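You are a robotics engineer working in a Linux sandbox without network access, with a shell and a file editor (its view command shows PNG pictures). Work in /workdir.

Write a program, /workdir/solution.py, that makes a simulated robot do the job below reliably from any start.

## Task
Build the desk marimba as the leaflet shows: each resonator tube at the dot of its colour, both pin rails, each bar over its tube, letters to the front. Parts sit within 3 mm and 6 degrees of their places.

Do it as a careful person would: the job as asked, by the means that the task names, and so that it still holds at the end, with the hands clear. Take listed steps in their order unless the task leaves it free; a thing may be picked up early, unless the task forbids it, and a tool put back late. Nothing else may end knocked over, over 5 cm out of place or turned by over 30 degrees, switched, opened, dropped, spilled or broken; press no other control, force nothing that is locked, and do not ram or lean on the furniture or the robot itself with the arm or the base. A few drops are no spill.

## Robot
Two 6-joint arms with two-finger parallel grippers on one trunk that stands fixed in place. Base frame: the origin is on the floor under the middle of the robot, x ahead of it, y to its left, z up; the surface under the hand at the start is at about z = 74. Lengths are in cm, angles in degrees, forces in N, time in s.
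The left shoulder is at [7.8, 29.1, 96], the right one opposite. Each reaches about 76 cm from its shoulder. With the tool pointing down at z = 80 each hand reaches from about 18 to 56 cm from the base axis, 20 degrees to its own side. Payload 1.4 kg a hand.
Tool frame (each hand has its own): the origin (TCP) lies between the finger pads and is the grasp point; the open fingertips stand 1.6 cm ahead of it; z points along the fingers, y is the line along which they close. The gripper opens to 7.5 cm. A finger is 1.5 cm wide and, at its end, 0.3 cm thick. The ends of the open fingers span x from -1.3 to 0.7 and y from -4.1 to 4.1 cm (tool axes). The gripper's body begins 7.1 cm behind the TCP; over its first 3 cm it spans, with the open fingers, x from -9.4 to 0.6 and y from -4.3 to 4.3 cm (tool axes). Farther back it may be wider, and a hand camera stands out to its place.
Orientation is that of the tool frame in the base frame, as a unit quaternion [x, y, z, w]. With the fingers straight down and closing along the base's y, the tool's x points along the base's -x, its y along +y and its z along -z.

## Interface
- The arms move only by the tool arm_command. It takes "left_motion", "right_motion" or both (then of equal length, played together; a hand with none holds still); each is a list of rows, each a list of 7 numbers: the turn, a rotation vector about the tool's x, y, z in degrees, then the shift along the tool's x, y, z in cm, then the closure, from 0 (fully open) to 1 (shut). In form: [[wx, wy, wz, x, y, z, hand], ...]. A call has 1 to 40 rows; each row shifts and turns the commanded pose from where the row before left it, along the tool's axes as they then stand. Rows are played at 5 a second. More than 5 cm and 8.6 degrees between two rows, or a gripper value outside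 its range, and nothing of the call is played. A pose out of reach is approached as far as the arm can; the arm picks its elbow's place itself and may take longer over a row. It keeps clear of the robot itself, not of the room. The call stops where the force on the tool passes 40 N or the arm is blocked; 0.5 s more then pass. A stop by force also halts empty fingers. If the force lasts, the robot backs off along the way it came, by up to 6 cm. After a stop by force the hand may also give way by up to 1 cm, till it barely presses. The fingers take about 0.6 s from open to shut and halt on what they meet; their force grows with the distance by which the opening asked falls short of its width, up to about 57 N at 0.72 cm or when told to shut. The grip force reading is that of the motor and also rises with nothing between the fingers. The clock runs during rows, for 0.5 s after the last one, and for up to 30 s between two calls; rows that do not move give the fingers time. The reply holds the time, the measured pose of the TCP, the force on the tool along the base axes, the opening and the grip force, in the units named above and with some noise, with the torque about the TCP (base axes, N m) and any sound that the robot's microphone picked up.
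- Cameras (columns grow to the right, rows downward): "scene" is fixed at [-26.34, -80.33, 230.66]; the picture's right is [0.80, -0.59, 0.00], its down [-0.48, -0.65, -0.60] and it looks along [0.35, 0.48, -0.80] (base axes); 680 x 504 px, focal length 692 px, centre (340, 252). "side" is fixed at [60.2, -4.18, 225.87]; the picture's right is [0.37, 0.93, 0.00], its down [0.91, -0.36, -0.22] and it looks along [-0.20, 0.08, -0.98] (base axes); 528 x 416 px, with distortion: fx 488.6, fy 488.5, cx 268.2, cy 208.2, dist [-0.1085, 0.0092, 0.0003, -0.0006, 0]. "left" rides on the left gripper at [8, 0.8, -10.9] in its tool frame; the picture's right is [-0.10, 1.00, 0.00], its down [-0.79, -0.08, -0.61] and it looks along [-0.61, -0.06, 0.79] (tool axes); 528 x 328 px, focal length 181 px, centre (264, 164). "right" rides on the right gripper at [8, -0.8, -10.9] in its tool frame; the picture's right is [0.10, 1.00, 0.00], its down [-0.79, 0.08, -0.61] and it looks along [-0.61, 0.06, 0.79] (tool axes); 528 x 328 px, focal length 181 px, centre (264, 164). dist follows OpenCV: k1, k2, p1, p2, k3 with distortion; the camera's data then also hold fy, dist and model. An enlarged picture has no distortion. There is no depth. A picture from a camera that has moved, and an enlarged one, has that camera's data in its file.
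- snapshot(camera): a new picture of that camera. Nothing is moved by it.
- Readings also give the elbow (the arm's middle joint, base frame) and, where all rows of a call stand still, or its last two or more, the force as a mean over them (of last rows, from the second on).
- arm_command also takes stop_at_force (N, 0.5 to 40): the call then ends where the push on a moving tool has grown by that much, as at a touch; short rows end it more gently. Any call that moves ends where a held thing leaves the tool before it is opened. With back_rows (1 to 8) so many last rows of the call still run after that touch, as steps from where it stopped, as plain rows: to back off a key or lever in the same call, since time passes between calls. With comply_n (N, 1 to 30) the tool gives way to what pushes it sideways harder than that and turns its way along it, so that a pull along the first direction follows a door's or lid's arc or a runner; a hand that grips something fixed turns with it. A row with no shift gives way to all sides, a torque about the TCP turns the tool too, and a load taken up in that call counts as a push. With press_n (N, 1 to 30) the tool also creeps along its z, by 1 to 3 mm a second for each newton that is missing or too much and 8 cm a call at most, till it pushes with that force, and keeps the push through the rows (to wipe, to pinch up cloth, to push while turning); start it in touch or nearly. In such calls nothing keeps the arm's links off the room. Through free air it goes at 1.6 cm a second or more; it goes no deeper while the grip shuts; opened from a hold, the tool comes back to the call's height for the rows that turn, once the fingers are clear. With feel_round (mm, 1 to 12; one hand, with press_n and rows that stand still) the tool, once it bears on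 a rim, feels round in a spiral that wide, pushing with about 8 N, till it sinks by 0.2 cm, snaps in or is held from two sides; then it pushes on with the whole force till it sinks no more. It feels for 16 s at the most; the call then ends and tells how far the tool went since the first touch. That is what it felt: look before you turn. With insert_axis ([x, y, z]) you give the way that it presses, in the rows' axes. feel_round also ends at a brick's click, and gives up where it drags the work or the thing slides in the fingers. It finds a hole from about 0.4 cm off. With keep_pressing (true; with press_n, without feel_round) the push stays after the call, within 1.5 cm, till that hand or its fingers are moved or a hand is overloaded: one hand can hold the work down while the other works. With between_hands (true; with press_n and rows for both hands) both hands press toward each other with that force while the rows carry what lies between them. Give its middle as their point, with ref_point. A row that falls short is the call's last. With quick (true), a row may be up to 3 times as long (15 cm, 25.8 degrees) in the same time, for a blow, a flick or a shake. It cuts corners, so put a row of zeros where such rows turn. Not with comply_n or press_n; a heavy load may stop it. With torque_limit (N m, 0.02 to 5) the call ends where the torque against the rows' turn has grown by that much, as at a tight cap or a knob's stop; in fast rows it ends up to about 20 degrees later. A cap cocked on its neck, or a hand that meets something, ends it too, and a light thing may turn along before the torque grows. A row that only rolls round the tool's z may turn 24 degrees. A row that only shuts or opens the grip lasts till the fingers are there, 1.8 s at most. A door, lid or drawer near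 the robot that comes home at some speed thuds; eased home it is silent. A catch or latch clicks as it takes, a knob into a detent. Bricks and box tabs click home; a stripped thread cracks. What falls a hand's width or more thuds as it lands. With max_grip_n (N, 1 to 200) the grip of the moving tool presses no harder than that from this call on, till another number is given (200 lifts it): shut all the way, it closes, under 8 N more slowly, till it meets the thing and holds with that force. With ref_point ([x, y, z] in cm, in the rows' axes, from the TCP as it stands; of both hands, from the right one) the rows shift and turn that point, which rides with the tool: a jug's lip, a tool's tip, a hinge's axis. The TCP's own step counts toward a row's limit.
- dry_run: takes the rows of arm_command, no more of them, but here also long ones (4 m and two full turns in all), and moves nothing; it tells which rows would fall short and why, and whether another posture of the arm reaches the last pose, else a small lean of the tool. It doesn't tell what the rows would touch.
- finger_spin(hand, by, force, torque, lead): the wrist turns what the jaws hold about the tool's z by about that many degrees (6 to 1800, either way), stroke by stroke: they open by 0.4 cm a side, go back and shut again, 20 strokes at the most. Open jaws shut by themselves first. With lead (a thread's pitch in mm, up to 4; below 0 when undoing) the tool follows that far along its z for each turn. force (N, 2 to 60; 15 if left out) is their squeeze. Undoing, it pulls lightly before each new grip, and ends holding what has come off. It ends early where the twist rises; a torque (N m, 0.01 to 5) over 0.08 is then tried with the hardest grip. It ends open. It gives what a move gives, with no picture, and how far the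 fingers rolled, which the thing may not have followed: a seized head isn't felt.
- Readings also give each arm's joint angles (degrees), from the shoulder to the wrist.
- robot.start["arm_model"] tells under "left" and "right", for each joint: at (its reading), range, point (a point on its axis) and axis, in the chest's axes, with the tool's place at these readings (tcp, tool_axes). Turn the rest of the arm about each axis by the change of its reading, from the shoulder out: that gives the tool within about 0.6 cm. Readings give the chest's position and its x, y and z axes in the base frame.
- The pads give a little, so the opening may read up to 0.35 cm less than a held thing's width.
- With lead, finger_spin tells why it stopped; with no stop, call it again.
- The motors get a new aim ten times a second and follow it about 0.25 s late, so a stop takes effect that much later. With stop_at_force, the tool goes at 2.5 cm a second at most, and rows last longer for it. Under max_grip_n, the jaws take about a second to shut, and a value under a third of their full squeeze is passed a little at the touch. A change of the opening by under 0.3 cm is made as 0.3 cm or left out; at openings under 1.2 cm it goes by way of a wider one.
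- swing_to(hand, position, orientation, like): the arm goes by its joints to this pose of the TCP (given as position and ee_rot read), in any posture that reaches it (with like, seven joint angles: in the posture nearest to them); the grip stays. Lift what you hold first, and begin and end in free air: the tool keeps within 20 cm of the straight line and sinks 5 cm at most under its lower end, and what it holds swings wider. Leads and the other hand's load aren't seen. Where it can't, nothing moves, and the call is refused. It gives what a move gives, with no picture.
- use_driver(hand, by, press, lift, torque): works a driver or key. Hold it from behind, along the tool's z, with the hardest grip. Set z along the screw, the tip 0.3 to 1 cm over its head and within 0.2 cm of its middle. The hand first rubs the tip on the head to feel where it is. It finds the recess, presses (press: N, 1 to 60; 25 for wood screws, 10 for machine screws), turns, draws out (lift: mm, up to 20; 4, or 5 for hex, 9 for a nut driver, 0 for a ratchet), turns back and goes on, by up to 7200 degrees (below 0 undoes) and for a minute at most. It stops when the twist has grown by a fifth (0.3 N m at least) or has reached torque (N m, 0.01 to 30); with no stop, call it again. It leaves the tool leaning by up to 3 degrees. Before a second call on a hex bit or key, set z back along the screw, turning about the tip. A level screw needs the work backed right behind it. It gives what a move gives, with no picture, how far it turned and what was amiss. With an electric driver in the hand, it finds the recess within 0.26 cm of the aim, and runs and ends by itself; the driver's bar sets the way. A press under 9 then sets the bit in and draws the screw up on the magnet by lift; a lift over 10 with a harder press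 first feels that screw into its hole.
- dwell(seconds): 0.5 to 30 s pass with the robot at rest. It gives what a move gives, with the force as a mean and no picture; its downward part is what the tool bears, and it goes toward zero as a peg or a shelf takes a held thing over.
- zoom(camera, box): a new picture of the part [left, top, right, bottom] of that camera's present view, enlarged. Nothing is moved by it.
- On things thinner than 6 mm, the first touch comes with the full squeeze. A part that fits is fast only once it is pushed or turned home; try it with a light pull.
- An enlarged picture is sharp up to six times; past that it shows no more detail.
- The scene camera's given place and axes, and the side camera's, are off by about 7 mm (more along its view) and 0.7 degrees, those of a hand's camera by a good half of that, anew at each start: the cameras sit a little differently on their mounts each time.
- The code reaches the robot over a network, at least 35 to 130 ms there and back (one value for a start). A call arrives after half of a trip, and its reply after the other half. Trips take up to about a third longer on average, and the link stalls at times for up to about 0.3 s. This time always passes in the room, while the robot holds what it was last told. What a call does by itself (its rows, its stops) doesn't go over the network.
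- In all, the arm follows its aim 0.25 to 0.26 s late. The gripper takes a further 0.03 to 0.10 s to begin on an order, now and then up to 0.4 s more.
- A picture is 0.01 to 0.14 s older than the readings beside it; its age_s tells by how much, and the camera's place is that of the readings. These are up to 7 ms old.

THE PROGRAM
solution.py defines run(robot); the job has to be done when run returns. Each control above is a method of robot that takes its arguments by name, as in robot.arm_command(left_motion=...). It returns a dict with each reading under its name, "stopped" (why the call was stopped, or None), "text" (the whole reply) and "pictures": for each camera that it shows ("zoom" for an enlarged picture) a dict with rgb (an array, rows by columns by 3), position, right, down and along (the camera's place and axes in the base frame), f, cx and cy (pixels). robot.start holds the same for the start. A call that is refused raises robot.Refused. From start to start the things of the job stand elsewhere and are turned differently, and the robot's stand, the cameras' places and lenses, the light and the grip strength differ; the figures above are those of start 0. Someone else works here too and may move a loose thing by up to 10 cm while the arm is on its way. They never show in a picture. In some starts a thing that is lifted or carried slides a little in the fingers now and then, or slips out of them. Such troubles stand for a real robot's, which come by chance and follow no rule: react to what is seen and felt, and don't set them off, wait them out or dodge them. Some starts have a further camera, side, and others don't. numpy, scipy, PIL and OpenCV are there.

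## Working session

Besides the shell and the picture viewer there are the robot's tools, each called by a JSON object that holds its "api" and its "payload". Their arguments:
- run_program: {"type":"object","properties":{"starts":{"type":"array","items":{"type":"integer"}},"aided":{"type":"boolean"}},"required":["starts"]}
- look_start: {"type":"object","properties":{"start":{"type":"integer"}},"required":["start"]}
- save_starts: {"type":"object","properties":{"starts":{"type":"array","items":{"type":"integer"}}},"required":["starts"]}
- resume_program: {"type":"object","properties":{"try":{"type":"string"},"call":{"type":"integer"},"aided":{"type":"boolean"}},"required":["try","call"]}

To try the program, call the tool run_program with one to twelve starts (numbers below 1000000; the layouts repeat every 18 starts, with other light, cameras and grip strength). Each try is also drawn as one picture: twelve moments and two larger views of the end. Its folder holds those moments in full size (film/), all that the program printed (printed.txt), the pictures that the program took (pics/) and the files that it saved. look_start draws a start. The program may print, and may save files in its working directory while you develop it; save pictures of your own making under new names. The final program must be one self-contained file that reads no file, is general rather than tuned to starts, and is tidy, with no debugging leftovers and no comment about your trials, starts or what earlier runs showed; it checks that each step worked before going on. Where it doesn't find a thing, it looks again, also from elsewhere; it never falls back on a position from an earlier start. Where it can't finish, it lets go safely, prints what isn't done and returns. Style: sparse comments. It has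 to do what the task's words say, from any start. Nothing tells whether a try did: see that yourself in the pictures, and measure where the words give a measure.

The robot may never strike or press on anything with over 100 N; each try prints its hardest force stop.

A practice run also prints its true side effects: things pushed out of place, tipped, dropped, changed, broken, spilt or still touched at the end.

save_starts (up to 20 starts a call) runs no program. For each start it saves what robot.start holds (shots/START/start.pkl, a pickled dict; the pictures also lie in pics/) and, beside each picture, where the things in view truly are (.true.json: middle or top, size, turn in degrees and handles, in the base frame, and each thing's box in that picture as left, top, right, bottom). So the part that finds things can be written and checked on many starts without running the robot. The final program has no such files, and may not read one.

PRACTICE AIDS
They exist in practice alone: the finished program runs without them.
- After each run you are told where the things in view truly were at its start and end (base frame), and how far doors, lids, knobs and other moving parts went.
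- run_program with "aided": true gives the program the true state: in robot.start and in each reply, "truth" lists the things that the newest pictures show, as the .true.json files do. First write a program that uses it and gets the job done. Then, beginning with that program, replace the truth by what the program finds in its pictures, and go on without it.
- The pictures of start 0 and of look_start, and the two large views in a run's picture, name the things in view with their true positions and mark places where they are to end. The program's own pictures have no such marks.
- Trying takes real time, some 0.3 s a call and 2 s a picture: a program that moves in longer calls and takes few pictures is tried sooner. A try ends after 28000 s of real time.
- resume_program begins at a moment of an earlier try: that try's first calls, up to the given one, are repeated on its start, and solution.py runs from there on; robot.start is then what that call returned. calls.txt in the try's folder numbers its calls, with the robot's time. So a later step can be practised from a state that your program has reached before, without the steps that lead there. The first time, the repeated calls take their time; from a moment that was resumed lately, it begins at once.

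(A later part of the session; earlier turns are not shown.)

View /tmp/a.png

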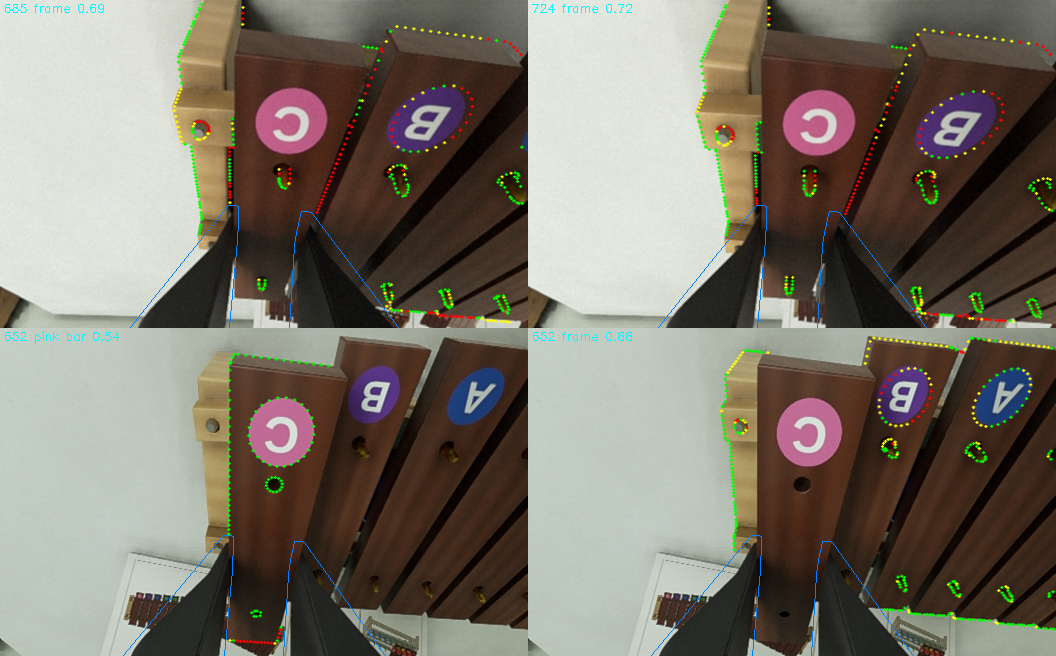

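```bash
cd /workdir; ls; ls dev src; wc -l src/*; cat src/a_geometry.py src/b_parts.py
```

```text
dev
pics
runs
shots
solution.py
src
start0
dev:
base0.py
bench_detect.py
bench_frame.py
boot.py
build.py
c_vision_old.py
cal.py
calls.py
colours.py
crop.py
d_kin_old.py
data.py
debug.py
ed.py
jt.py
layouts.pkl
layouts.py
lg
mont.py
ov.py
plansim.py
replay.py
show_fit.py
why.py

src:
a_geometry.py
b_parts.py
c_vision.py
d_kinematics.py
e_arm.py
f_desk.py
g_plan.py
h_job.py
  101 src/a_geometry.py
  152 src/b_parts.py
  340 src/c_vision.py
   89 src/d_kinematics.py
  186 src/e_arm.py
  216 src/f_desk.py
  160 src/g_plan.py
  330 src/h_job.py
 1574 total
"""Builds the desk marimba: tubes, then pin rails, then bars.

Parts are found by fitting 3-D models to the hand cameras' pictures. A held part and the frame
are fitted in the same pictures, so their relative pose does not depend on the arm's readings.
"""
import itertools
from collections import namedtuple
from functools import cached_property

import cv2
import numpy as np
from scipy.spatial.transform import Rotation

# ---------------------------------------------------------------- rigid poses

UP = np.array([0.0, 0.0, 1.0])
DOWNWARD = np.diag([-1.0, 1.0, -1.0])


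def rigid(rot=np.eye(3), at=(0, 0, 0)):
    pose = np.eye(4)
    pose[:3, :3], pose[:3, 3] = rot, at
    return pose


def turn(*degrees):
    return Rotation.from_rotvec(np.ravel(degrees), degrees=True).as_matrix()


def turn_of(rot):
    return Rotation.from_matrix(rot[:3, :3]).as_rotvec(degrees=True)


def pointing(yaw, tilt=0.0, roll=0.0):
    """Tool axes with the fingers down, tipped away from the hand's camera by tilt."""
    return Rotation.from_euler("ZXY", [yaw, roll, -tilt], degrees=True).as_matrix() @ DOWNWARD


def planar(x, y, z, yaw=0.0):
    return rigid(turn(0, 0, yaw), (x, y, z))


def inverse(pose):
    return rigid(pose[:3, :3].T, -pose[:3, :3].T @ pose[:3, 3])


def apply(pose, points):
    return np.asarray(points, float) @ pose[:3, :3].T + pose[:3, 3]


def carry(poses, points):
    """The points as each of the poses carries them."""
    return np.asarray(points) @ poses[:, :3, :3].transpose(0, 2, 1) + poses[:, None, :3, 3]


def shifted(pose, by):
    return rigid(pose[:3, :3], pose[:3, 3] + by)


def raised(pose, by):
    return shifted(pose, by * UP)


def turned(pose, rot, about):
    return rigid(rot @ pose[:3, :3], rot @ (pose[:3, 3] - about) + about)


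def blend(a, b, share):
    rot = a[:3, :3] @ turn(share * turn_of(a[:3, :3].T @ b[:3, :3]))
    return rigid(rot, a[:3, 3] + share * (b[:3, 3] - a[:3, 3]))


def norm(v):
    return np.linalg.norm(v, axis=-1)


def unit(v):
    return v / np.maximum(norm(v), 1e-9)[..., None]


def wrap(degrees):
    return (degrees + 180) % 360 - 180


def heading(v):
    return np.degrees(np.arctan2(v[1], v[0]))


def lean(pose):
    return np.degrees(np.arccos(np.clip(pose[2, 2], -1, 1)))


def ring(x, y, z, radius, count):
    a = (np.arange(count) + 0.5) * 2 * np.pi / count
    return np.stack([x + radius * np.cos(a), y + radius * np.sin(a), np.full(count, float(z))], 1)


def grid(xs, ys, zs):
    return np.array(list(itertools.product(xs, ys, zs)), float)


# ---------------------------------------------------------------- the kit

TABLE = 74.0
COLOURS = ("red", "orange", "yellow", "green", "teal", "blue", "purple", "pink")
GREY, BLACK, WOOD, ROSE, FELT, BRASS, METAL, BORE = range(8, 16)

# Per material: hue, saturation and log brightness against the table. Light hardly changes the hue.
HUE, SATURATION, BRIGHTNESS = np.array([
    (-28, 0.35, -0.7), (-5, 0.32, -0.45), (20, 0.29, -0.3), (90, 0.24, -0.85),
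    (151, 0.25, -0.6), (-166, 0.29, -0.7), (-125, 0.19, -0.55), (-59, 0.145, -0.25),
    (0, 0, -0.05), (0, 0, -1.5), (5, 0.13, -0.5), (-14, 0.16, -1.05),
    (116, 0.12, -0.95), (13, 0.30, -1.0), (0, 0, -0.7), (-14, 0.10, -2.0)], np.float32).T
HUE_AXIS = np.exp(1j * np.radians(HUE))
SPREADS = np.stack([0.022 + 0.15 * SATURATION, np.where(SATURATION, 0.009, 0.022), np.where(SATURATION, 0.65, 0.5)])
SPREADS[:, METAL], SPREADS[:, BORE] = (0.025, 0.025, 0.9), (0.08, 0.04, 0.6)
CONTRAST = ~np.eye(len(HUE), dtype=bool)
CONTRAST[[GREY, METAL, WOOD, BRASS], [METAL, GREY, BRASS, WOOD]] = False

PITCH = 4.1
STATIONS = (np.arange(8) - 3.5) * PITCH
PLATE_TOP, BOARD_TOP, DOWEL_TOP, DOWEL_X = 7.42, 8.0, 9.82, 17.6
COLLAR, FELT_TOP, PIN_TOP = 1.42, 1.62, 4.22
PAD = np.array([0.0, 0.0, 1.1])
TILTS = (-20, -10, 0, 10, 20, 27, 34)

Solid = namedtuple("Solid", "material x y half low high round taper holes lining")


def box(material, x, y, width, depth, low, high, holes=(), lining=BORE):
    return Solid(material, x, y, (width / 2, depth / 2), low, high, False, 0, holes, lining)


def rod(material, x, y, radius, low, high, holes=(), taper=0):
    return Solid(material, x, y, (radius, radius), low, high, True, taper, holes, METAL)


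def peg(material, x, y, radius, low, high):
    return [rod(material, x, y, radius, low, high - 0.25), rod(material, x, y, radius, high - 0.25, high, taper=0.4)]


def corners_of(solids):
    return np.vstack([grid((s.x - s.half[0], s.x + s.half[0]), (s.y - s.half[1], s.y + s.half[1]),
                           (s.low, s.high)) for s in solids])


class Lie:
    """A way in which a part rests on the table, with the grasps that suit it.

    It is found by its key material. Fingers close along its own x, at one of the holds, and spins are
    the turns that leave it alike. A fallen part is to be brought into the lie named then, and may
    touch down there tipped by one of the tips.
    """

    def __init__(self, key, holds=(), tilts=TILTS, rolls=(0,), spins=(0,), rest=np.eye(4), then=None, tips=()):
        self.key, self.rest, self.then, self.tips = key, rest, then, tips
        self.spins = np.array([planar(0, 0, 0, spin) for spin in spins])
        grasps, awkward = [], []
        for hold, yaw, tilt, roll in itertools.product(holds, (90,) if 180 in spins else (90, -90), tilts, rolls):
            rot = rest[:3, :3].T @ pointing(yaw, tilt, roll)
            grasps.append(rigid(rot, hold - rot @ PAD))
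            awkward.append(((tilt - 8) / 25) ** 2 + (norm(hold[:2]) / 3.3) ** 2 + abs(roll) / 2)
        self.grasps, self.awkward = np.array(grasps), np.array(awkward) * (0.4 if then else 1)


class Body:
    """A piece of the kit; pose is where it was last seen.

    A part's seat is its place on the frame, entry the height over the seat at which it meets
    its hole or pins, and feet the points that must then line up.
    """
    least_edges = 25

    def __init__(self, name, solids):
        self.name, self.solids = name, solids
        self.low, self.high = corners_of(solids).min(0), corners_of(solids).max(0)
        self.shell = grid(*(np.linspace(a, b, 2 + int((b - a) / 2.5)) for a, b in zip(self.low, self.high)))
        self.pose, self.lie, self.seated = None, None, False

    @property
    def centre(self):
        return apply(self.pose, (self.low + self.high) / 2)

    def find_lie(self):
        spins = self.lies[0].spins
        fits = np.array([(self.pose @ spins)[:, 2, :3] @ lie.rest[2, :3] for lie in self.lies])
        lie, spin = np.unravel_index(fits.argmax(), fits.shape)
        self.lie, self.pose = self.lies[lie], self.pose @ spins[spin]


class Frame(Body):
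    least_edges = 100

    def __init__(self):
        solids = [box(BLACK, 0, 0, 33.44, 6.76, PLATE_TOP - 0.5, PLATE_TOP,
                      [(x, 0, 1.58) for x in STATIONS], BLACK)]
        solids += [rod(k, x, -2.6, 0.56, PLATE_TOP, PLATE_TOP + 0.06) for k, x in enumerate(STATIONS)]
        solids += [box(WOOD, 0, y, 33.44, 0.9, 0.9, 3.2) for y in (-4.0, 4.0)]
        for x, depth, dowel in ((-DOWEL_X, 15.1, 5.8), (DOWEL_X, 11.8, 4.14)):
            solids.append(box(WOOD, x, 0, 1.76, depth, 0.4, BOARD_TOP))
            solids += [s for y in (-dowel, dowel) for s in peg(METAL, x, y, 0.3, BOARD_TOP, DOWEL_TOP)]
        super().__init__("frame", solids)
        self.lies = [Lie(key) for key in (0, 3, 5, 7, WOOD)]


class Tube(Body):
    width, feet, play = 3.6, np.zeros((1, 3)), 0.08

    def __init__(self, k):
        height = (7.35, 6.5, 5.7, 5.3, 4.6, 4.0, 3.5, 3.3)[k]
        neck, bore = height - COLLAR, [(0, 0, 1.38)]
        super().__init__(f"{COLOURS[k]} tube", [rod(k, 0, 0, 1.8, height - 0.09, height, bore, 0.7),
                                                rod(k, 0, 0, 1.8, neck, height - 0.09, bore),
                                                rod(METAL, 0, 0, 1.5, 0, neck)])
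        self.seat, self.entry = planar(STATIONS[k], 0, PLATE_TOP - neck), neck
        hold, steep, spins = np.array([0, 0, height - 0.85]), (-42, -35, -28, *TILTS, 41, 47), range(0, 360, 15)
        upright = Lie(k, [hold], spins=spins)
        lying = Lie(k, [hold], steep, rest=rigid(turn(87, 0, 0), 1.5 * UP), then=upright, tips=(-8, 0, 8))
        inverted = Lie(k, [hold - 0.3 * UP], steep, spins=spins, rest=rigid(turn(180, 0, 0), height * UP),
                       then=lying, tips=(-20, 0, 20))
        self.lies = upright, lying, inverted


class Rail(Body):
    """Held by two neighbouring pins, so that the camera sees both of its ends."""
    width, feet, play, least_edges = PITCH + 0.38, grid((-DOWEL_X, DOWEL_X), [0], [0]), 0.1, 70

    def __init__(self, side):
        solids = [box(WOOD, 0, 0, 37.0, 1.54, 0, 1.4, [(x, 0, 0.31) for x in self.feet[:, 0]]),
                  box(FELT, 0, 0, 32.7, 1.15, 1.4, FELT_TOP)]
        solids += [s for x in STATIONS for s in peg(BRASS, x, 0, 0.19, FELT_TOP, PIN_TOP)]
        super().__init__("rear rail" if side > 0 else "front rail", solids)
        self.seat, self.entry = planar(0, side * 4.968, BOARD_TOP, -side * 2.7), DOWEL_TOP - BOARD_TOP
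        gaps, tilts = PITCH * np.arange(-2, 3), (-30, *TILTS, 41)
        upright = Lie(FELT, grid(gaps, [0], [2.8]), tilts, spins=(0, 180))
        self.lies = upright, Lie(WOOD, grid(gaps, [0.2], [3.45]), tilts, rest=rigid(turn(90, 0, 0), 0.77 * UP),
                                 then=upright, tips=(0, 18))


class Bar(Body):
    width, play = 3.4, 0.12

    def __init__(self, k):
        length = 20.5 - 0.7 * k
        self.feet = grid([0], (-0.276 * length, 0.276 * length), [0])
        super().__init__(f"{COLOURS[k]} bar", [
            box(ROSE, 0, 0, 3.4, length, 0, 1.5, [(0, y, 0.3) for y in self.feet[:, 1]]),
            rod(k, 0, 1.7 - length / 2, 1.07, 1.5, 1.51)])
        self.seat, self.entry = planar(STATIONS[k], 0, BOARD_TOP + FELT_TOP), PIN_TOP - FELT_TOP
        holds = grid([0], (1.9 - length / 2, -2.5, 0, 2.5, length / 2 - 1.9), [0.95])
        upright = Lie(k, holds, rolls=(-8, 0, 8))
        self.lies = upright, Lie(ROSE, holds[::2] - 0.3 * UP, (-28, *TILTS),
                                 rest=rigid(turn(180, 0, 0), 1.5 * UP), then=upright, tips=(-72, 72))
```

```bash
cd /workdir; cat src/c_vision.py src/d_kinematics.py
```

```text
# ---------------------------------------------------------------- seeing


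def cast(solid, origin, rays):
    """Depth at which each ray meets the solid, inf where it misses."""
    o = origin - (solid.x, solid.y, 0)
    rays = np.where(np.abs(rays) < 1e-9, 1e-9, rays)
    a, b = (solid.low - o[2]) / rays[:, 2], (solid.high - o[2]) / rays[:, 2]
    near, far = np.minimum(a, b), np.maximum(a, b)
    if solid.round:
        radius, growth = solid.half[0] - solid.taper * (o[2] - solid.low), -solid.taper * rays[:, 2]
        square, middle = (rays[:, :2] ** 2).sum(1) - growth ** 2, radius * growth - rays[:, :2] @ o[:2]
        root = np.sqrt(np.maximum(middle ** 2 - square * (o[:2] @ o[:2] - radius ** 2), 0))
        near = np.maximum(near, (middle - root) / square)
        far = np.minimum(far, np.where(square > 0, (middle + root) / square, np.inf))
    else:
        for i in (0, 1):
            a, b = (-solid.half[i] - o[i]) / rays[:, i], (solid.half[i] - o[i]) / rays[:, i]
            near, far = np.maximum(near, np.minimum(a, b)), np.minimum(far, np.maximum(a, b))
    hit = (near < far) & (near > 0)
    in_hole = np.zeros(len(rays), bool)
    for x, y, radius in solid.holes:
        enters = norm(o[:2] + near[:, None] * rays[:, :2] - (x, y)) < radius
        leaves = norm(o[:2] + far[:, None] * rays[:, :2] - (x, y)) < radius
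        hit &= ~(enters & leaves)
        in_hole |= enters
    return np.where(hit, near, np.inf), in_hole


def trace(bodies, eye, rays):
    """Depth, material and running number of the solid that each ray meets first."""
    depth, material, owner = np.full(len(rays), np.inf), np.full(len(rays), GREY), np.full(len(rays), -1)
    numbers = itertools.count()
    for solids, pose in bodies:
        origin, local = apply(inverse(pose), eye), rays @ pose[:3, :3]
        directions = unit(local)
        for solid, number in zip(solids, numbers):
            middle = (solid.x, solid.y, (solid.low + solid.high) / 2) - origin
            size = solid.half[0] ** 2 + solid.half[1] ** 2 + (solid.high - solid.low) ** 2 / 4
            near = np.flatnonzero((directions @ middle) ** 2 > middle @ middle - size)
            if len(near):
                d, in_hole = cast(solid, origin, local[near])
                first = d < depth[near]
                near, in_hole = near[first], in_hole[first]
                depth[near] = d[first]
                material[near] = np.where(in_hole, solid.lining, solid.material)
                owner[near] = np.where(in_hole, -1, number)
    return depth, material, owner


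def outline(solid, eye, step=0.25):
    """The solid's edges as seen from the eye, each as the middles and directions of its short pieces."""
    edges, base = [], (solid.x, solid.y, 0)

    def line(a, b):
        a, b = np.add(a, base), np.add(b, base)
        count = 1 + int(norm(b - a) / step)
        edges.append((a + np.outer((np.arange(count) + 0.5) / count, b - a), np.tile((b - a) / count, (count, 1))))

    def circle(x, y, z, radius):
        rim = ring(x, y, z, radius, max(14, int(2 * np.pi * radius / step)))
        edges.append((rim + base, (rim - (x, y, z))[:, [1, 0, 2]] * (-1, 1, 0) * 2 * np.pi / len(rim)))

    levels = (solid.high, solid.low) if solid.high - solid.low > 0.1 else (solid.high,)
    if solid.round:
        radius = {z: solid.half[0] - solid.taper * (z - solid.low) for z in (solid.low, solid.high, eye[2])}
        for z in levels:
            circle(0, 0, z, radius[z])
        to_eye = eye[:2] - (solid.x, solid.y)
        if norm(to_eye) > abs(radius[eye[2]]):
            for side in (-1, 1):
                a = np.radians(heading(to_eye)) + side * np.arccos(radius[eye[2]] / norm(to_eye))
                line(*[(radius[z] * np.cos(a), radius[z] * np.sin(a), z) for z in (solid.low, solid.high)])
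    else:
        corners = np.array([(-1, -1), (1, -1), (1, 1), (-1, 1)]) * solid.half
        for a, b in zip(corners, np.roll(corners, 1, 0)):
            line((*a, solid.low), (*a, solid.high))
            for z in levels:
                line((*a, z), (*b, z))
    for (x, y, radius), z in itertools.product(solid.holes, levels):
        circle(x, y, z, radius)
    return edges


def shade(rgb):
    """Chroma, as a complex number whose angle is the hue, and log brightness of white-balanced colours."""
    red, green, blue = np.moveaxis(rgb + 0.03, -1, 0)
    total = red + green + blue
    return (0.707 * (red - blue) + 0.408j * (2 * green - red - blue)) / total, np.log(total / 3)


def likeness(chroma, brightness, material):
    turned_chroma, lighter = chroma / HUE_AXIS[material], brightness - BRIGHTNESS[material]
    full, spread = SATURATION[material], SPREADS[:, material]
    paler = turned_chroma.real - np.clip(turned_chroma.real, full * np.exp(-1.4 * np.maximum(lighter, 0)), full)
    grain = 0.003 * np.exp(-brightness)
    distance = ((paler / np.hypot(spread[0], grain)) ** 2 + (lighter / spread[2]) ** 2
                + (turned_chroma.imag / np.hypot(spread[1] + 0.03 * abs(chroma), grain)) ** 2)
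    return np.square(np.square(1 / (1 + distance / 6)))


class View:
    """One picture, with the camera's pose in the base frame."""

    def __init__(self, picture, pose, white, hidden=()):
        self.rgb = picture["rgb"].astype(np.float32) / np.asarray(white, np.float32)
        self.f, self.centre = picture["f"], np.array([picture["cx"], picture["cy"]])
        self.size = np.array(self.rgb.shape[1::-1])
        self.pose = pose
        self.free = np.ones(self.rgb.shape[:2], np.uint8)
        for corners in hidden:
            hull = cv2.convexHull(np.clip(self.project(corners), -1e4, 1e4).astype(np.int32))
            cv2.fillConvexPoly(self.free, hull, 0)
        self.free[[0, 1, -2, -1]] = 0
        self.free[:, [0, 1, -2, -1]] = 0

    def project(self, points):
        q = (points - self.pose[:3, 3]) @ self.pose[:3, :3]
        return self.centre + self.f * q[..., :2] / np.maximum(q[..., 2:], 0.05)

    def rays(self, pixels):
        flat = (pixels - self.centre) / self.f
        return np.c_[flat, np.ones(len(flat))] @ self.pose[:3, :3].T

    def at_height(self, pixels, z):
        rays = self.rays(pixels)
        depth = (z - self.pose[2, 3]) / np.minimum(rays[:, 2], -1e-3)
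        return self.pose[:3, 3] + rays * depth[:, None]

    def cells(self, pixels):
        cell = np.clip(pixels, 0, self.size - 1).astype(int)
        return cell[..., 1], cell[..., 0]

    def sees(self, pixels):
        return self.free[self.cells(pixels)] > 0

    def colours(self, pixels):
        pixels = (pixels - 0.5).astype(np.float32)
        return cv2.remap(self.rgb, pixels[..., 0], pixels[..., 1], cv2.INTER_LINEAR,
                         borderMode=cv2.BORDER_REPLICATE)

    @cached_property
    def shares(self):
        """For each material, how likely each pixel shows it."""
        shades = shade(cv2.GaussianBlur(self.rgb, (0, 0), 0.7))
        like = np.stack([likeness(*shades, material) for material in range(len(HUE))])
        return like / (like.sum(0) + 1e-4)


Edges = namedtuple("Edges", "points normals inner outer clean body worth")


def visible_edges(view, bodies, others):
    """Points on the bodies' edges that part two materials; clean ones have no other edge close by.

    Bodies and others are lists of (solids, pose); others only hide or back the edges.
    The points of a long edge are worth less each, as they tend to be mistaken together.
    """
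    eye = view.pose[:3, 3]
    placed = [(solid, pose) for solids, pose in bodies for solid in solids]
    lines = [(apply(pose, middles), directions @ pose[:3, :3].T, np.full(len(middles), number))
             for number, (solid, pose) in enumerate(placed)
             for middles, directions in outline(solid, apply(inverse(pose), eye))]
    points, pieces, owners = map(np.concatenate, zip(*lines))
    line = np.repeat(np.arange(len(lines)), [len(middles) for middles, _, _ in lines])
    pixels = view.project(points)
    strokes = 100 * (view.project(points + 0.01 * pieces) - pixels)
    keep = np.diff(np.cumsum(norm(strokes) * view.sees(pixels)) // 3.5, prepend=0) > 0
    points, pixels, owners, line = points[keep], pixels[keep], owners[keep], line[keep]
    normals = unit(strokes[keep])[:, ::-1] * (1, -1)
    rays = view.rays(np.vstack([pixels + s * normals for s in (-2.0, -0.3, 0.3, 2.0)]))
    depth, material, owner = (table.reshape(4, -1) for table in trace([*bodies, *others], eye, rays))
    flip = owner[1] != owners
    normals[flip] *= -1
    for table in (depth, material, owner):
        table[:, flip] = table[::-1, flip]
    own_depth = (points - eye) @ view.pose[:3, 2]
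    keep = ((owner[1] == owners) & CONTRAST[material[0], material[3]] & CONTRAST[material[1], material[2]]
            & (depth[1] > own_depth - 0.6) & (depth[2] > own_depth - 0.3)
            & view.sees(pixels - 4 * normals) & view.sees(pixels + 4 * normals))
    clean = (material[0] == material[1]) & (material[2] == material[3])
    body = np.repeat(np.arange(len(bodies)), [len(solids) for solids, _ in bodies])[owners]
    worth = 1.5 / (1 + np.bincount(line, keep)[line] / 16)
    return Edges(*(column[keep] for column in (points, normals, material[0], material[3], clean, body, worth)))


def match_edges(view, edges, reach):
    """Offset along each normal, in pixels, of the matching edge, and how sure the match is."""
    pixels, normals = view.project(edges.points), edges.normals
    steps = np.arange(-reach - 3, reach + 4.0)
    line = pixels[:, None] + steps[:, None] * normals[:, None]
    along = (normals[:, ::-1] * (1, -1))[:, None]
    rgb = (view.colours(line - along) + view.colours(line) + view.colours(line + along)) / 3
    shades = shade(rgb)
    own, other = likeness(*shades, edges.inner[:, None]), likeness(*shades, edges.outer[:, None])
    inside = own / (own + other + 0.003)
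    outside = (other + 0.001) / (own + other + 0.003)
    slope = norm(rgb[:, 2:] - rgb[:, :-2])
    contrast = slope / (norm(rgb[:, 2:] + rgb[:, :-2]) / 2 + 0.1)
    left, mid, right = slope[:, 1:-3], slope[:, 2:-2], slope[:, 3:-1]
    seen = view.sees(line)
    typical = np.maximum(inside[:, 1:-5], inside[:, :-6]) * np.maximum(outside[:, 5:-1], outside[:, 6:])
    # Sheen and exposure change a colour, but hardly the way in which it differs from its neighbour.
    found, known = (np.stack([chroma.real, chroma.imag, 0.15 * brightness], -1)
                    for chroma, brightness in (shades, (SATURATION * HUE_AXIS, BRIGHTNESS)))
    expected = unit(known[edges.inner] - known[edges.outer])
    agreement = (unit(found[:, 1:-5] - found[:, 5:-1]) * expected[:, None]).sum(-1)
    sure = (np.maximum(typical, 0.3 * np.maximum(agreement, 0) ** 4) * np.tanh(contrast[:, 2:-2] / 0.2)
            * ((mid >= left) & (mid > right) & seen[:, :-6] & seen[:, 6:]))
    best = np.argmax(sure * np.exp(-0.7 * (steps[3:-3] / reach) ** 2), 1)
    at = np.arange(len(best)), best
    fine = 0.5 * (right[at] - left[at]) / np.maximum(2 * mid[at] - left[at] - right[at], 1e-6)
    return steps[3:-3][best] + np.clip(fine, -0.5, 0.5), sure[at]


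def edge_terms(pose, view, edges, local, target, sure, reach, tighten, plays):
    """Per edge point: how it moves with the pose, its error, its weight, whether it is in place, its body."""
    points, blur = apply(pose, local), np.where(edges.clean, 0, 1.2)
    error = ((target - view.project(points)) * edges.normals).sum(1)
    q = (points - view.pose[:3, 3]) @ view.pose[:3, :3]
    pull = np.c_[edges.normals, -(edges.normals * q[:, :2]).sum(1) / q[:, 2]] * (view.f / q[:, 2:])
    pull = pull @ view.pose[:3, :3].T
    spread = np.hypot(max(0.6, tighten * reach), blur)
    weight = edges.worth * sure / (1 + (error / spread) ** 2) ** 1.5 / (1 + spread ** 2 + 2 * blur)
    weight *= np.where(edges.inner < len(COLOURS), 1 + min(tighten * reach, 3) ** 2, 1)
    close = (sure > 0) & (np.abs(error) < np.hypot(np.maximum(1, (0.07 + plays[edges.body]) * view.f / q[:, 2]), blur))
    return np.c_[np.radians(np.cross(points - pose[:3, 3], pull)), pull], error, weight, close, edges.body


def hue_votes(matches):
    """How many of the kit's colours show inside the edges as they should, less those that show otherwise."""
    chroma = np.zeros(len(HUE), complex)
    for view, edges, *_ in matches:
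        inside = view.rgb[view.cells(view.project(edges.points) - 2 * edges.normals)]
        np.add.at(chroma, edges.inner, shade(inside)[0])
    shown = np.flatnonzero(abs(chroma[:len(COLOURS)]) > 0.4)
    hues = (chroma[shown, None] / HUE_AXIS[:len(COLOURS)]).real.argmax(1)
    return 2 * (hues == shown).sum() - len(shown)


Fit = namedtuple("Fit", "pose quality count score spread hues")


def fit(views, bodies, pose, loose, others, search):
    """Refines the pose of joined bodies, each given as (solids, place, play), by their edges.

    loose gives the doubt in the starting pose about (degrees) and along (cm) its own axes.
    Quality is the share of the expected edges that was found in place, and is low as well
    if those are missing that fix the body in some one direction. Score is the number found
    less the number missing, and spread the pose's covariance.
    """
    start, plays = pose, np.array([play for _, _, play in bodies])
    axes = np.kron(np.eye(2), pose[:3, :3]) / loose
    weight = axes @ axes.T
    for span in [s for s in (search, search, search / 2, search / 4) if s > 0.2] + [0.2, 0.15]:
        placed, matches = [(solids, pose @ at) for solids, at, _ in bodies], []
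        for view in views:
            edges = visible_edges(view, placed, others)
            if len(edges.points):
                scale = view.f / np.median((edges.points - view.pose[:3, 3]) @ view.pose[:3, 2])
                reach = int(np.clip(span * scale, 3, 45))
                offset, sure = match_edges(view, edges, reach)
                target = view.project(edges.points) + offset[:, None] * edges.normals
                matches.append((view, edges, apply(inverse(pose), edges.points), target, sure * (sure > 0.12), reach))
        if sum(np.count_nonzero(match[4]) for match in matches) < 8:
            return Fit(pose, 0.0, 0, 0, None, 0)
        for tighten in (0.6, 0.4, 0.25, 0.15, 0.15):
            drift = np.r_[turn_of(pose[:3, :3] @ start[:3, :3].T), pose[:3, 3] - start[:3, 3]]
            terms = map(np.concatenate, zip(*(edge_terms(pose, *match, tighten, plays) for match in matches)))
            rows, errors, weights, close, owners = terms
            lhs, rhs = weight.copy(), -weight @ drift
            for owner in np.unique(owners):
                own = owners == owner
                weighted = rows[own].T * weights[own]
                give = np.eye(6) + weighted @ rows[own] * (plays[owner] * np.array([4, 4, 4, 1, 1, 0.5])) ** 2
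                weighted = np.linalg.solve(give, weighted)
                lhs, rhs = lhs + weighted @ rows[own], rhs + weighted @ errors[own]
            change = np.linalg.solve(lhs, rhs)
            pose = rigid(turn(change[:3]) @ pose[:3, :3], pose[:3, 3] + change[3:])
    worth = np.concatenate([edges.worth for _, edges, *_ in matches])
    pulls = unit(rows[:, 3:])[:, :2] * np.sqrt(worth)[:, None]
    shares = np.linalg.solve(pulls.T @ pulls + 2 * np.eye(2), pulls[close].T @ pulls[close] + 1.3 * np.eye(2))
    quality = min(np.average(close, weights=worth), 1.4 * np.linalg.eigvals(shares).real.min())
    return Fit(pose, quality, len(close), worth @ (2 * close - 1), np.linalg.inv(lhs), hue_votes(matches))


def probes(solids, rest):
    """Points on top of a resting body, by material, and points just beside it."""
    corners = apply(rest, corners_of(solids))
    low, high = corners.min(0) - 1.5, corners.max(0) + 1.5
    xs, ys = np.arange(low[0], high[0], 0.2), np.arange(low[1], high[1], 0.2)
    eye = 2000 * UP
    rays = unit(grid(xs, ys, [0]) - eye)
    depth, material, _ = trace([(solids, rest)], eye, rays)
    plain = np.isin(material, (GREY, METAL))
    points = eye + rays * np.where(plain, np.median(depth[~plain]), depth)[:, None]
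    away = cv2.distanceTransform(plain.reshape(len(xs), -1).astype(np.uint8), cv2.DIST_L2, 3).ravel()
    rng = np.random.default_rng(0)
    groups = {m: rng.permutation(points[material == m])[:int(2 * np.sqrt((material == m).sum()))]
              for m in np.unique(material) if m not in (GREY, METAL, BORE, BRASS)}
    return groups, rng.permutation(points[(away > 3) & (away < 6)])[:40]


def candidates(view, solids, rest, key, allowed, most):
    """Likely poses of a body that lies as in rest, but anywhere and turned any way."""
    groups, beside = probes(solids, rest)
    anchor = groups[key][np.argmin(norm(groups[key] - groups[key].mean(0)))]
    seeds = view.at_height(np.argwhere((view.shares[key] > 0.4) & (view.free > 0))[:, ::-1] + 0.5, anchor[2])
    seeds = seeds[allowed(seeds)]
    for cell in (0.3, 0.5, 0.8, 1.2, 2.0):
        seeds = seeds[np.unique(np.round(seeds[:, :2] / cell), axis=0, return_index=True)[1]]
        if len(seeds) < 350:
            break
    if not len(seeds):
        return []
    own = view.shares[list(groups)].sum(0)
    tests = [(points, view.shares[m], np.sqrt(len(points))) for m, points in groups.items()]
    tests.append((beside, 1 - own, 5.0))
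    yaws = np.arange(0, 360, np.degrees(0.5 / norm(beside - anchor).max()))
    scores = np.zeros((len(yaws), len(seeds)))
    for score, yaw in zip(scores, yaws):
        rot = turn(0, 0, yaw)
        for points, share, weight in tests:
            cells = view.cells(view.project(seeds[:, None] + (points - anchor) @ rot.T))
            score += weight * np.log(np.where(view.free[cells], share[cells], 0.3).mean(1) + 0.05)
    scores = np.exp(scores / sum(t[2] for t in tests))
    poses, extent = [], np.abs(corners_of(solids)).max(0) + 0.8
    for flat in np.argsort(-scores, axis=None)[:3000]:
        i, j = np.unravel_index(flat, scores.shape)
        if scores[i, j] < 0.35 or len(poses) >= most:
            break
        rot = turn(0, 0, yaws[i])
        pose = rigid(rot, seeds[j] - rot @ anchor) @ rest
        if all((np.abs(apply(inverse(other), pose[:3, 3])) > extent).any() for other in poses):
            poses.append(pose)
            if 45 < lean(rest) < 135:
                poses.append(turned(pose, turn(0, 0, 180), seeds[j]))
    return poses


# ---------------------------------------------------------------- the arms' geometry

HANDS = ("left", "right")
SIDE = {"left": 1, "right": -1}
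UPPER_ARM, FOREARM, WRIST_LINK, ELBOW_STRAIGHT = 26.4, 25.23, 7.4, 13.77
WRIST = np.array([-4.4, 0, -16.63])
CAMERA_BLOCK = np.array([8.8, 0, -12.3])
ARM_BASE = {hand: np.array([6.0, 30.0 * SIDE[hand], 96.0]) for hand in HANDS}
BASE_PLATE = np.array([(-16.4, -42.3, 78.4), (16.4, 42.3, 84.7)])
FULL_GAP = 7.5


def joint_angles(hand, poses):
    """Swing, shoulder, elbow, wrist pitch, wrist yaw and roll for tool poses (..., 4, 4)."""
    x, y, z = (poses[..., :3, i] for i in range(3))
    wrist = poses[..., :3, 3] + poses[..., :3, :3] @ WRIST - ARM_BASE[hand]
    out = unit(wrist * (1, 1, 0))
    pitch = np.arctan2((z * out).sum(-1), z[..., 2]) % (2 * np.pi)
    r = (wrist * out).sum(-1) - 2.0 - WRIST_LINK * np.sin(pitch)
    h = wrist[..., 2] - WRIST_LINK * np.cos(pitch)
    cosine = (r * r + h * h - UPPER_ARM ** 2 - FOREARM ** 2) / (2 * UPPER_ARM * FOREARM)
    bend = np.arccos(np.clip(cosine, -1, 1))
    shoulder = np.arctan2(r, h) - np.arctan2(FOREARM * np.sin(bend), UPPER_ARM + FOREARM * np.cos(bend))
    elbow = bend + np.radians(ELBOW_STRAIGHT)
    hinge = -np.cos(pitch)[..., None] * out + np.sin(pitch)[..., None] * UP
    return np.degrees(np.stack([
        np.arctan2(out[..., 1], out[..., 0]), shoulder, elbow - np.maximum(cosine - 1, 0),
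        pitch - shoulder - elbow, np.arcsin(np.clip((z * np.cross(UP, out)).sum(-1), -1, 1)),
        np.arctan2((hinge * y).sum(-1), -(hinge * x).sum(-1))], -1))


def reach_margin(hand, poses):
    """Degrees that the tightest joint has left, or their like in stretch; below zero is out of reach."""
    q = joint_angles(hand, poses)
    joints = np.minimum(q - (-120, -40, 0, -88, -70, -118), (120, 118, 168, 88, 70, 118) - q).min(-1)
    slack = (UPPER_ARM + FOREARM) * (1 - np.cos(np.radians(q[..., 2] - ELBOW_STRAIGHT) / 2)) - 0.6
    camera = poses[..., :2, 3] + poses[..., :2, :3] @ CAMERA_BLOCK
    return np.minimum(joints, 5 * np.minimum(slack, norm(camera - ARM_BASE[hand][:2]) - 9))


def plate_room(points):
    return norm(points - np.clip(points, *BASE_PLATE))


def sight_room(tools, spots):
    """By how much the hand camera's line of sight to a spot passes the robot's base plate."""
    eyes = tools[..., :3, 3] + tools[..., :3, :3] @ CAMERA_BLOCK
    return np.min([plate_room(eyes + share * (spots - eyes)) for share in np.linspace(0.1, 0.8, 12)], 0)


def run_up(hand, pose):
    """A pose just above, from which every joint turns past its friction on the way down."""
    nudged = np.array([pose @ rigid(turn(step[:3]), step[3:]) for step in 0.01 * np.eye(6)])
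    slopes = (joint_angles(hand, nudged) - joint_angles(hand, pose)) / 0.01
    step = np.linalg.lstsq(slopes.T, (-0.35, -1.2, -1.8, 3.0, 0.8, 0.8), rcond=None)[0].clip(-2.5, 2.5)
    return pose @ rigid(turn(step[:3]), step[3:])


def crossing(hand, start, end):
    """Poses along a straight way on which the wrist turns within its range."""
    angles = []
    for pose in (start, end):
        yaw, roll, tilt = Rotation.from_matrix(pose[:3, :3] @ DOWNWARD).as_euler("ZXY", degrees=True)
        angles.append(np.array([wrap(yaw - heading(pose[:3, 3] - ARM_BASE[hand])), -tilt, roll]))
    count = 2 + int(max(norm(end[:3, 3] - start[:3, 3]) / 3, norm(angles[1] - angles[0]) / 6))
    return [rigid(pointing(yaw + heading(at - ARM_BASE[hand]), tilt, roll), at)
            for at, (yaw, tilt, roll) in zip(np.linspace(start[:3, 3], end[:3, 3], count),
                                             np.linspace(*angles, count))]


def finger(side, gap, faces=(0, 1)):
    """Points on a finger's inner (0) and outer (1) face, in the tool frame."""
    levels = (-7.0, -5.5, -4.0, -2.0, 0.0, 1.5)
    points = []
    for z in (1.5, 1.0, 0.5, *range(0, -8, -1)):
        back = np.interp(z, levels, (-9.5, -8.4, -5.2, -3.2, -1.9, -1.2))
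        thickness = np.interp(z, levels, (2.3, 2.3, 1.6, 0.9, 0.6, 0.3))
        points.append(grid(np.linspace(back, 0.65, 5), [side * (gap / 2 + f * thickness) for f in faces], [z]))
    return np.vstack(points)


def gripper(gap):
    """Points on the outside of the hand, in the tool frame."""
    return np.vstack([finger(-1, gap, [1]), finger(1, gap, [1]),
                      grid(np.linspace(-9.4, 0.6, 4), np.linspace(-4.3, 4.3, 4), [-7.1]),
                      grid((-9.4, 0.6), (-4.3, 4.3), [-9]), ring(-4.4, 0, -14, 5, 6),
                      CAMERA_BLOCK + grid((-1.4, 1.4), (-2, 2), (-1.4, 1.4)), [(4, 0, -11)]])
```

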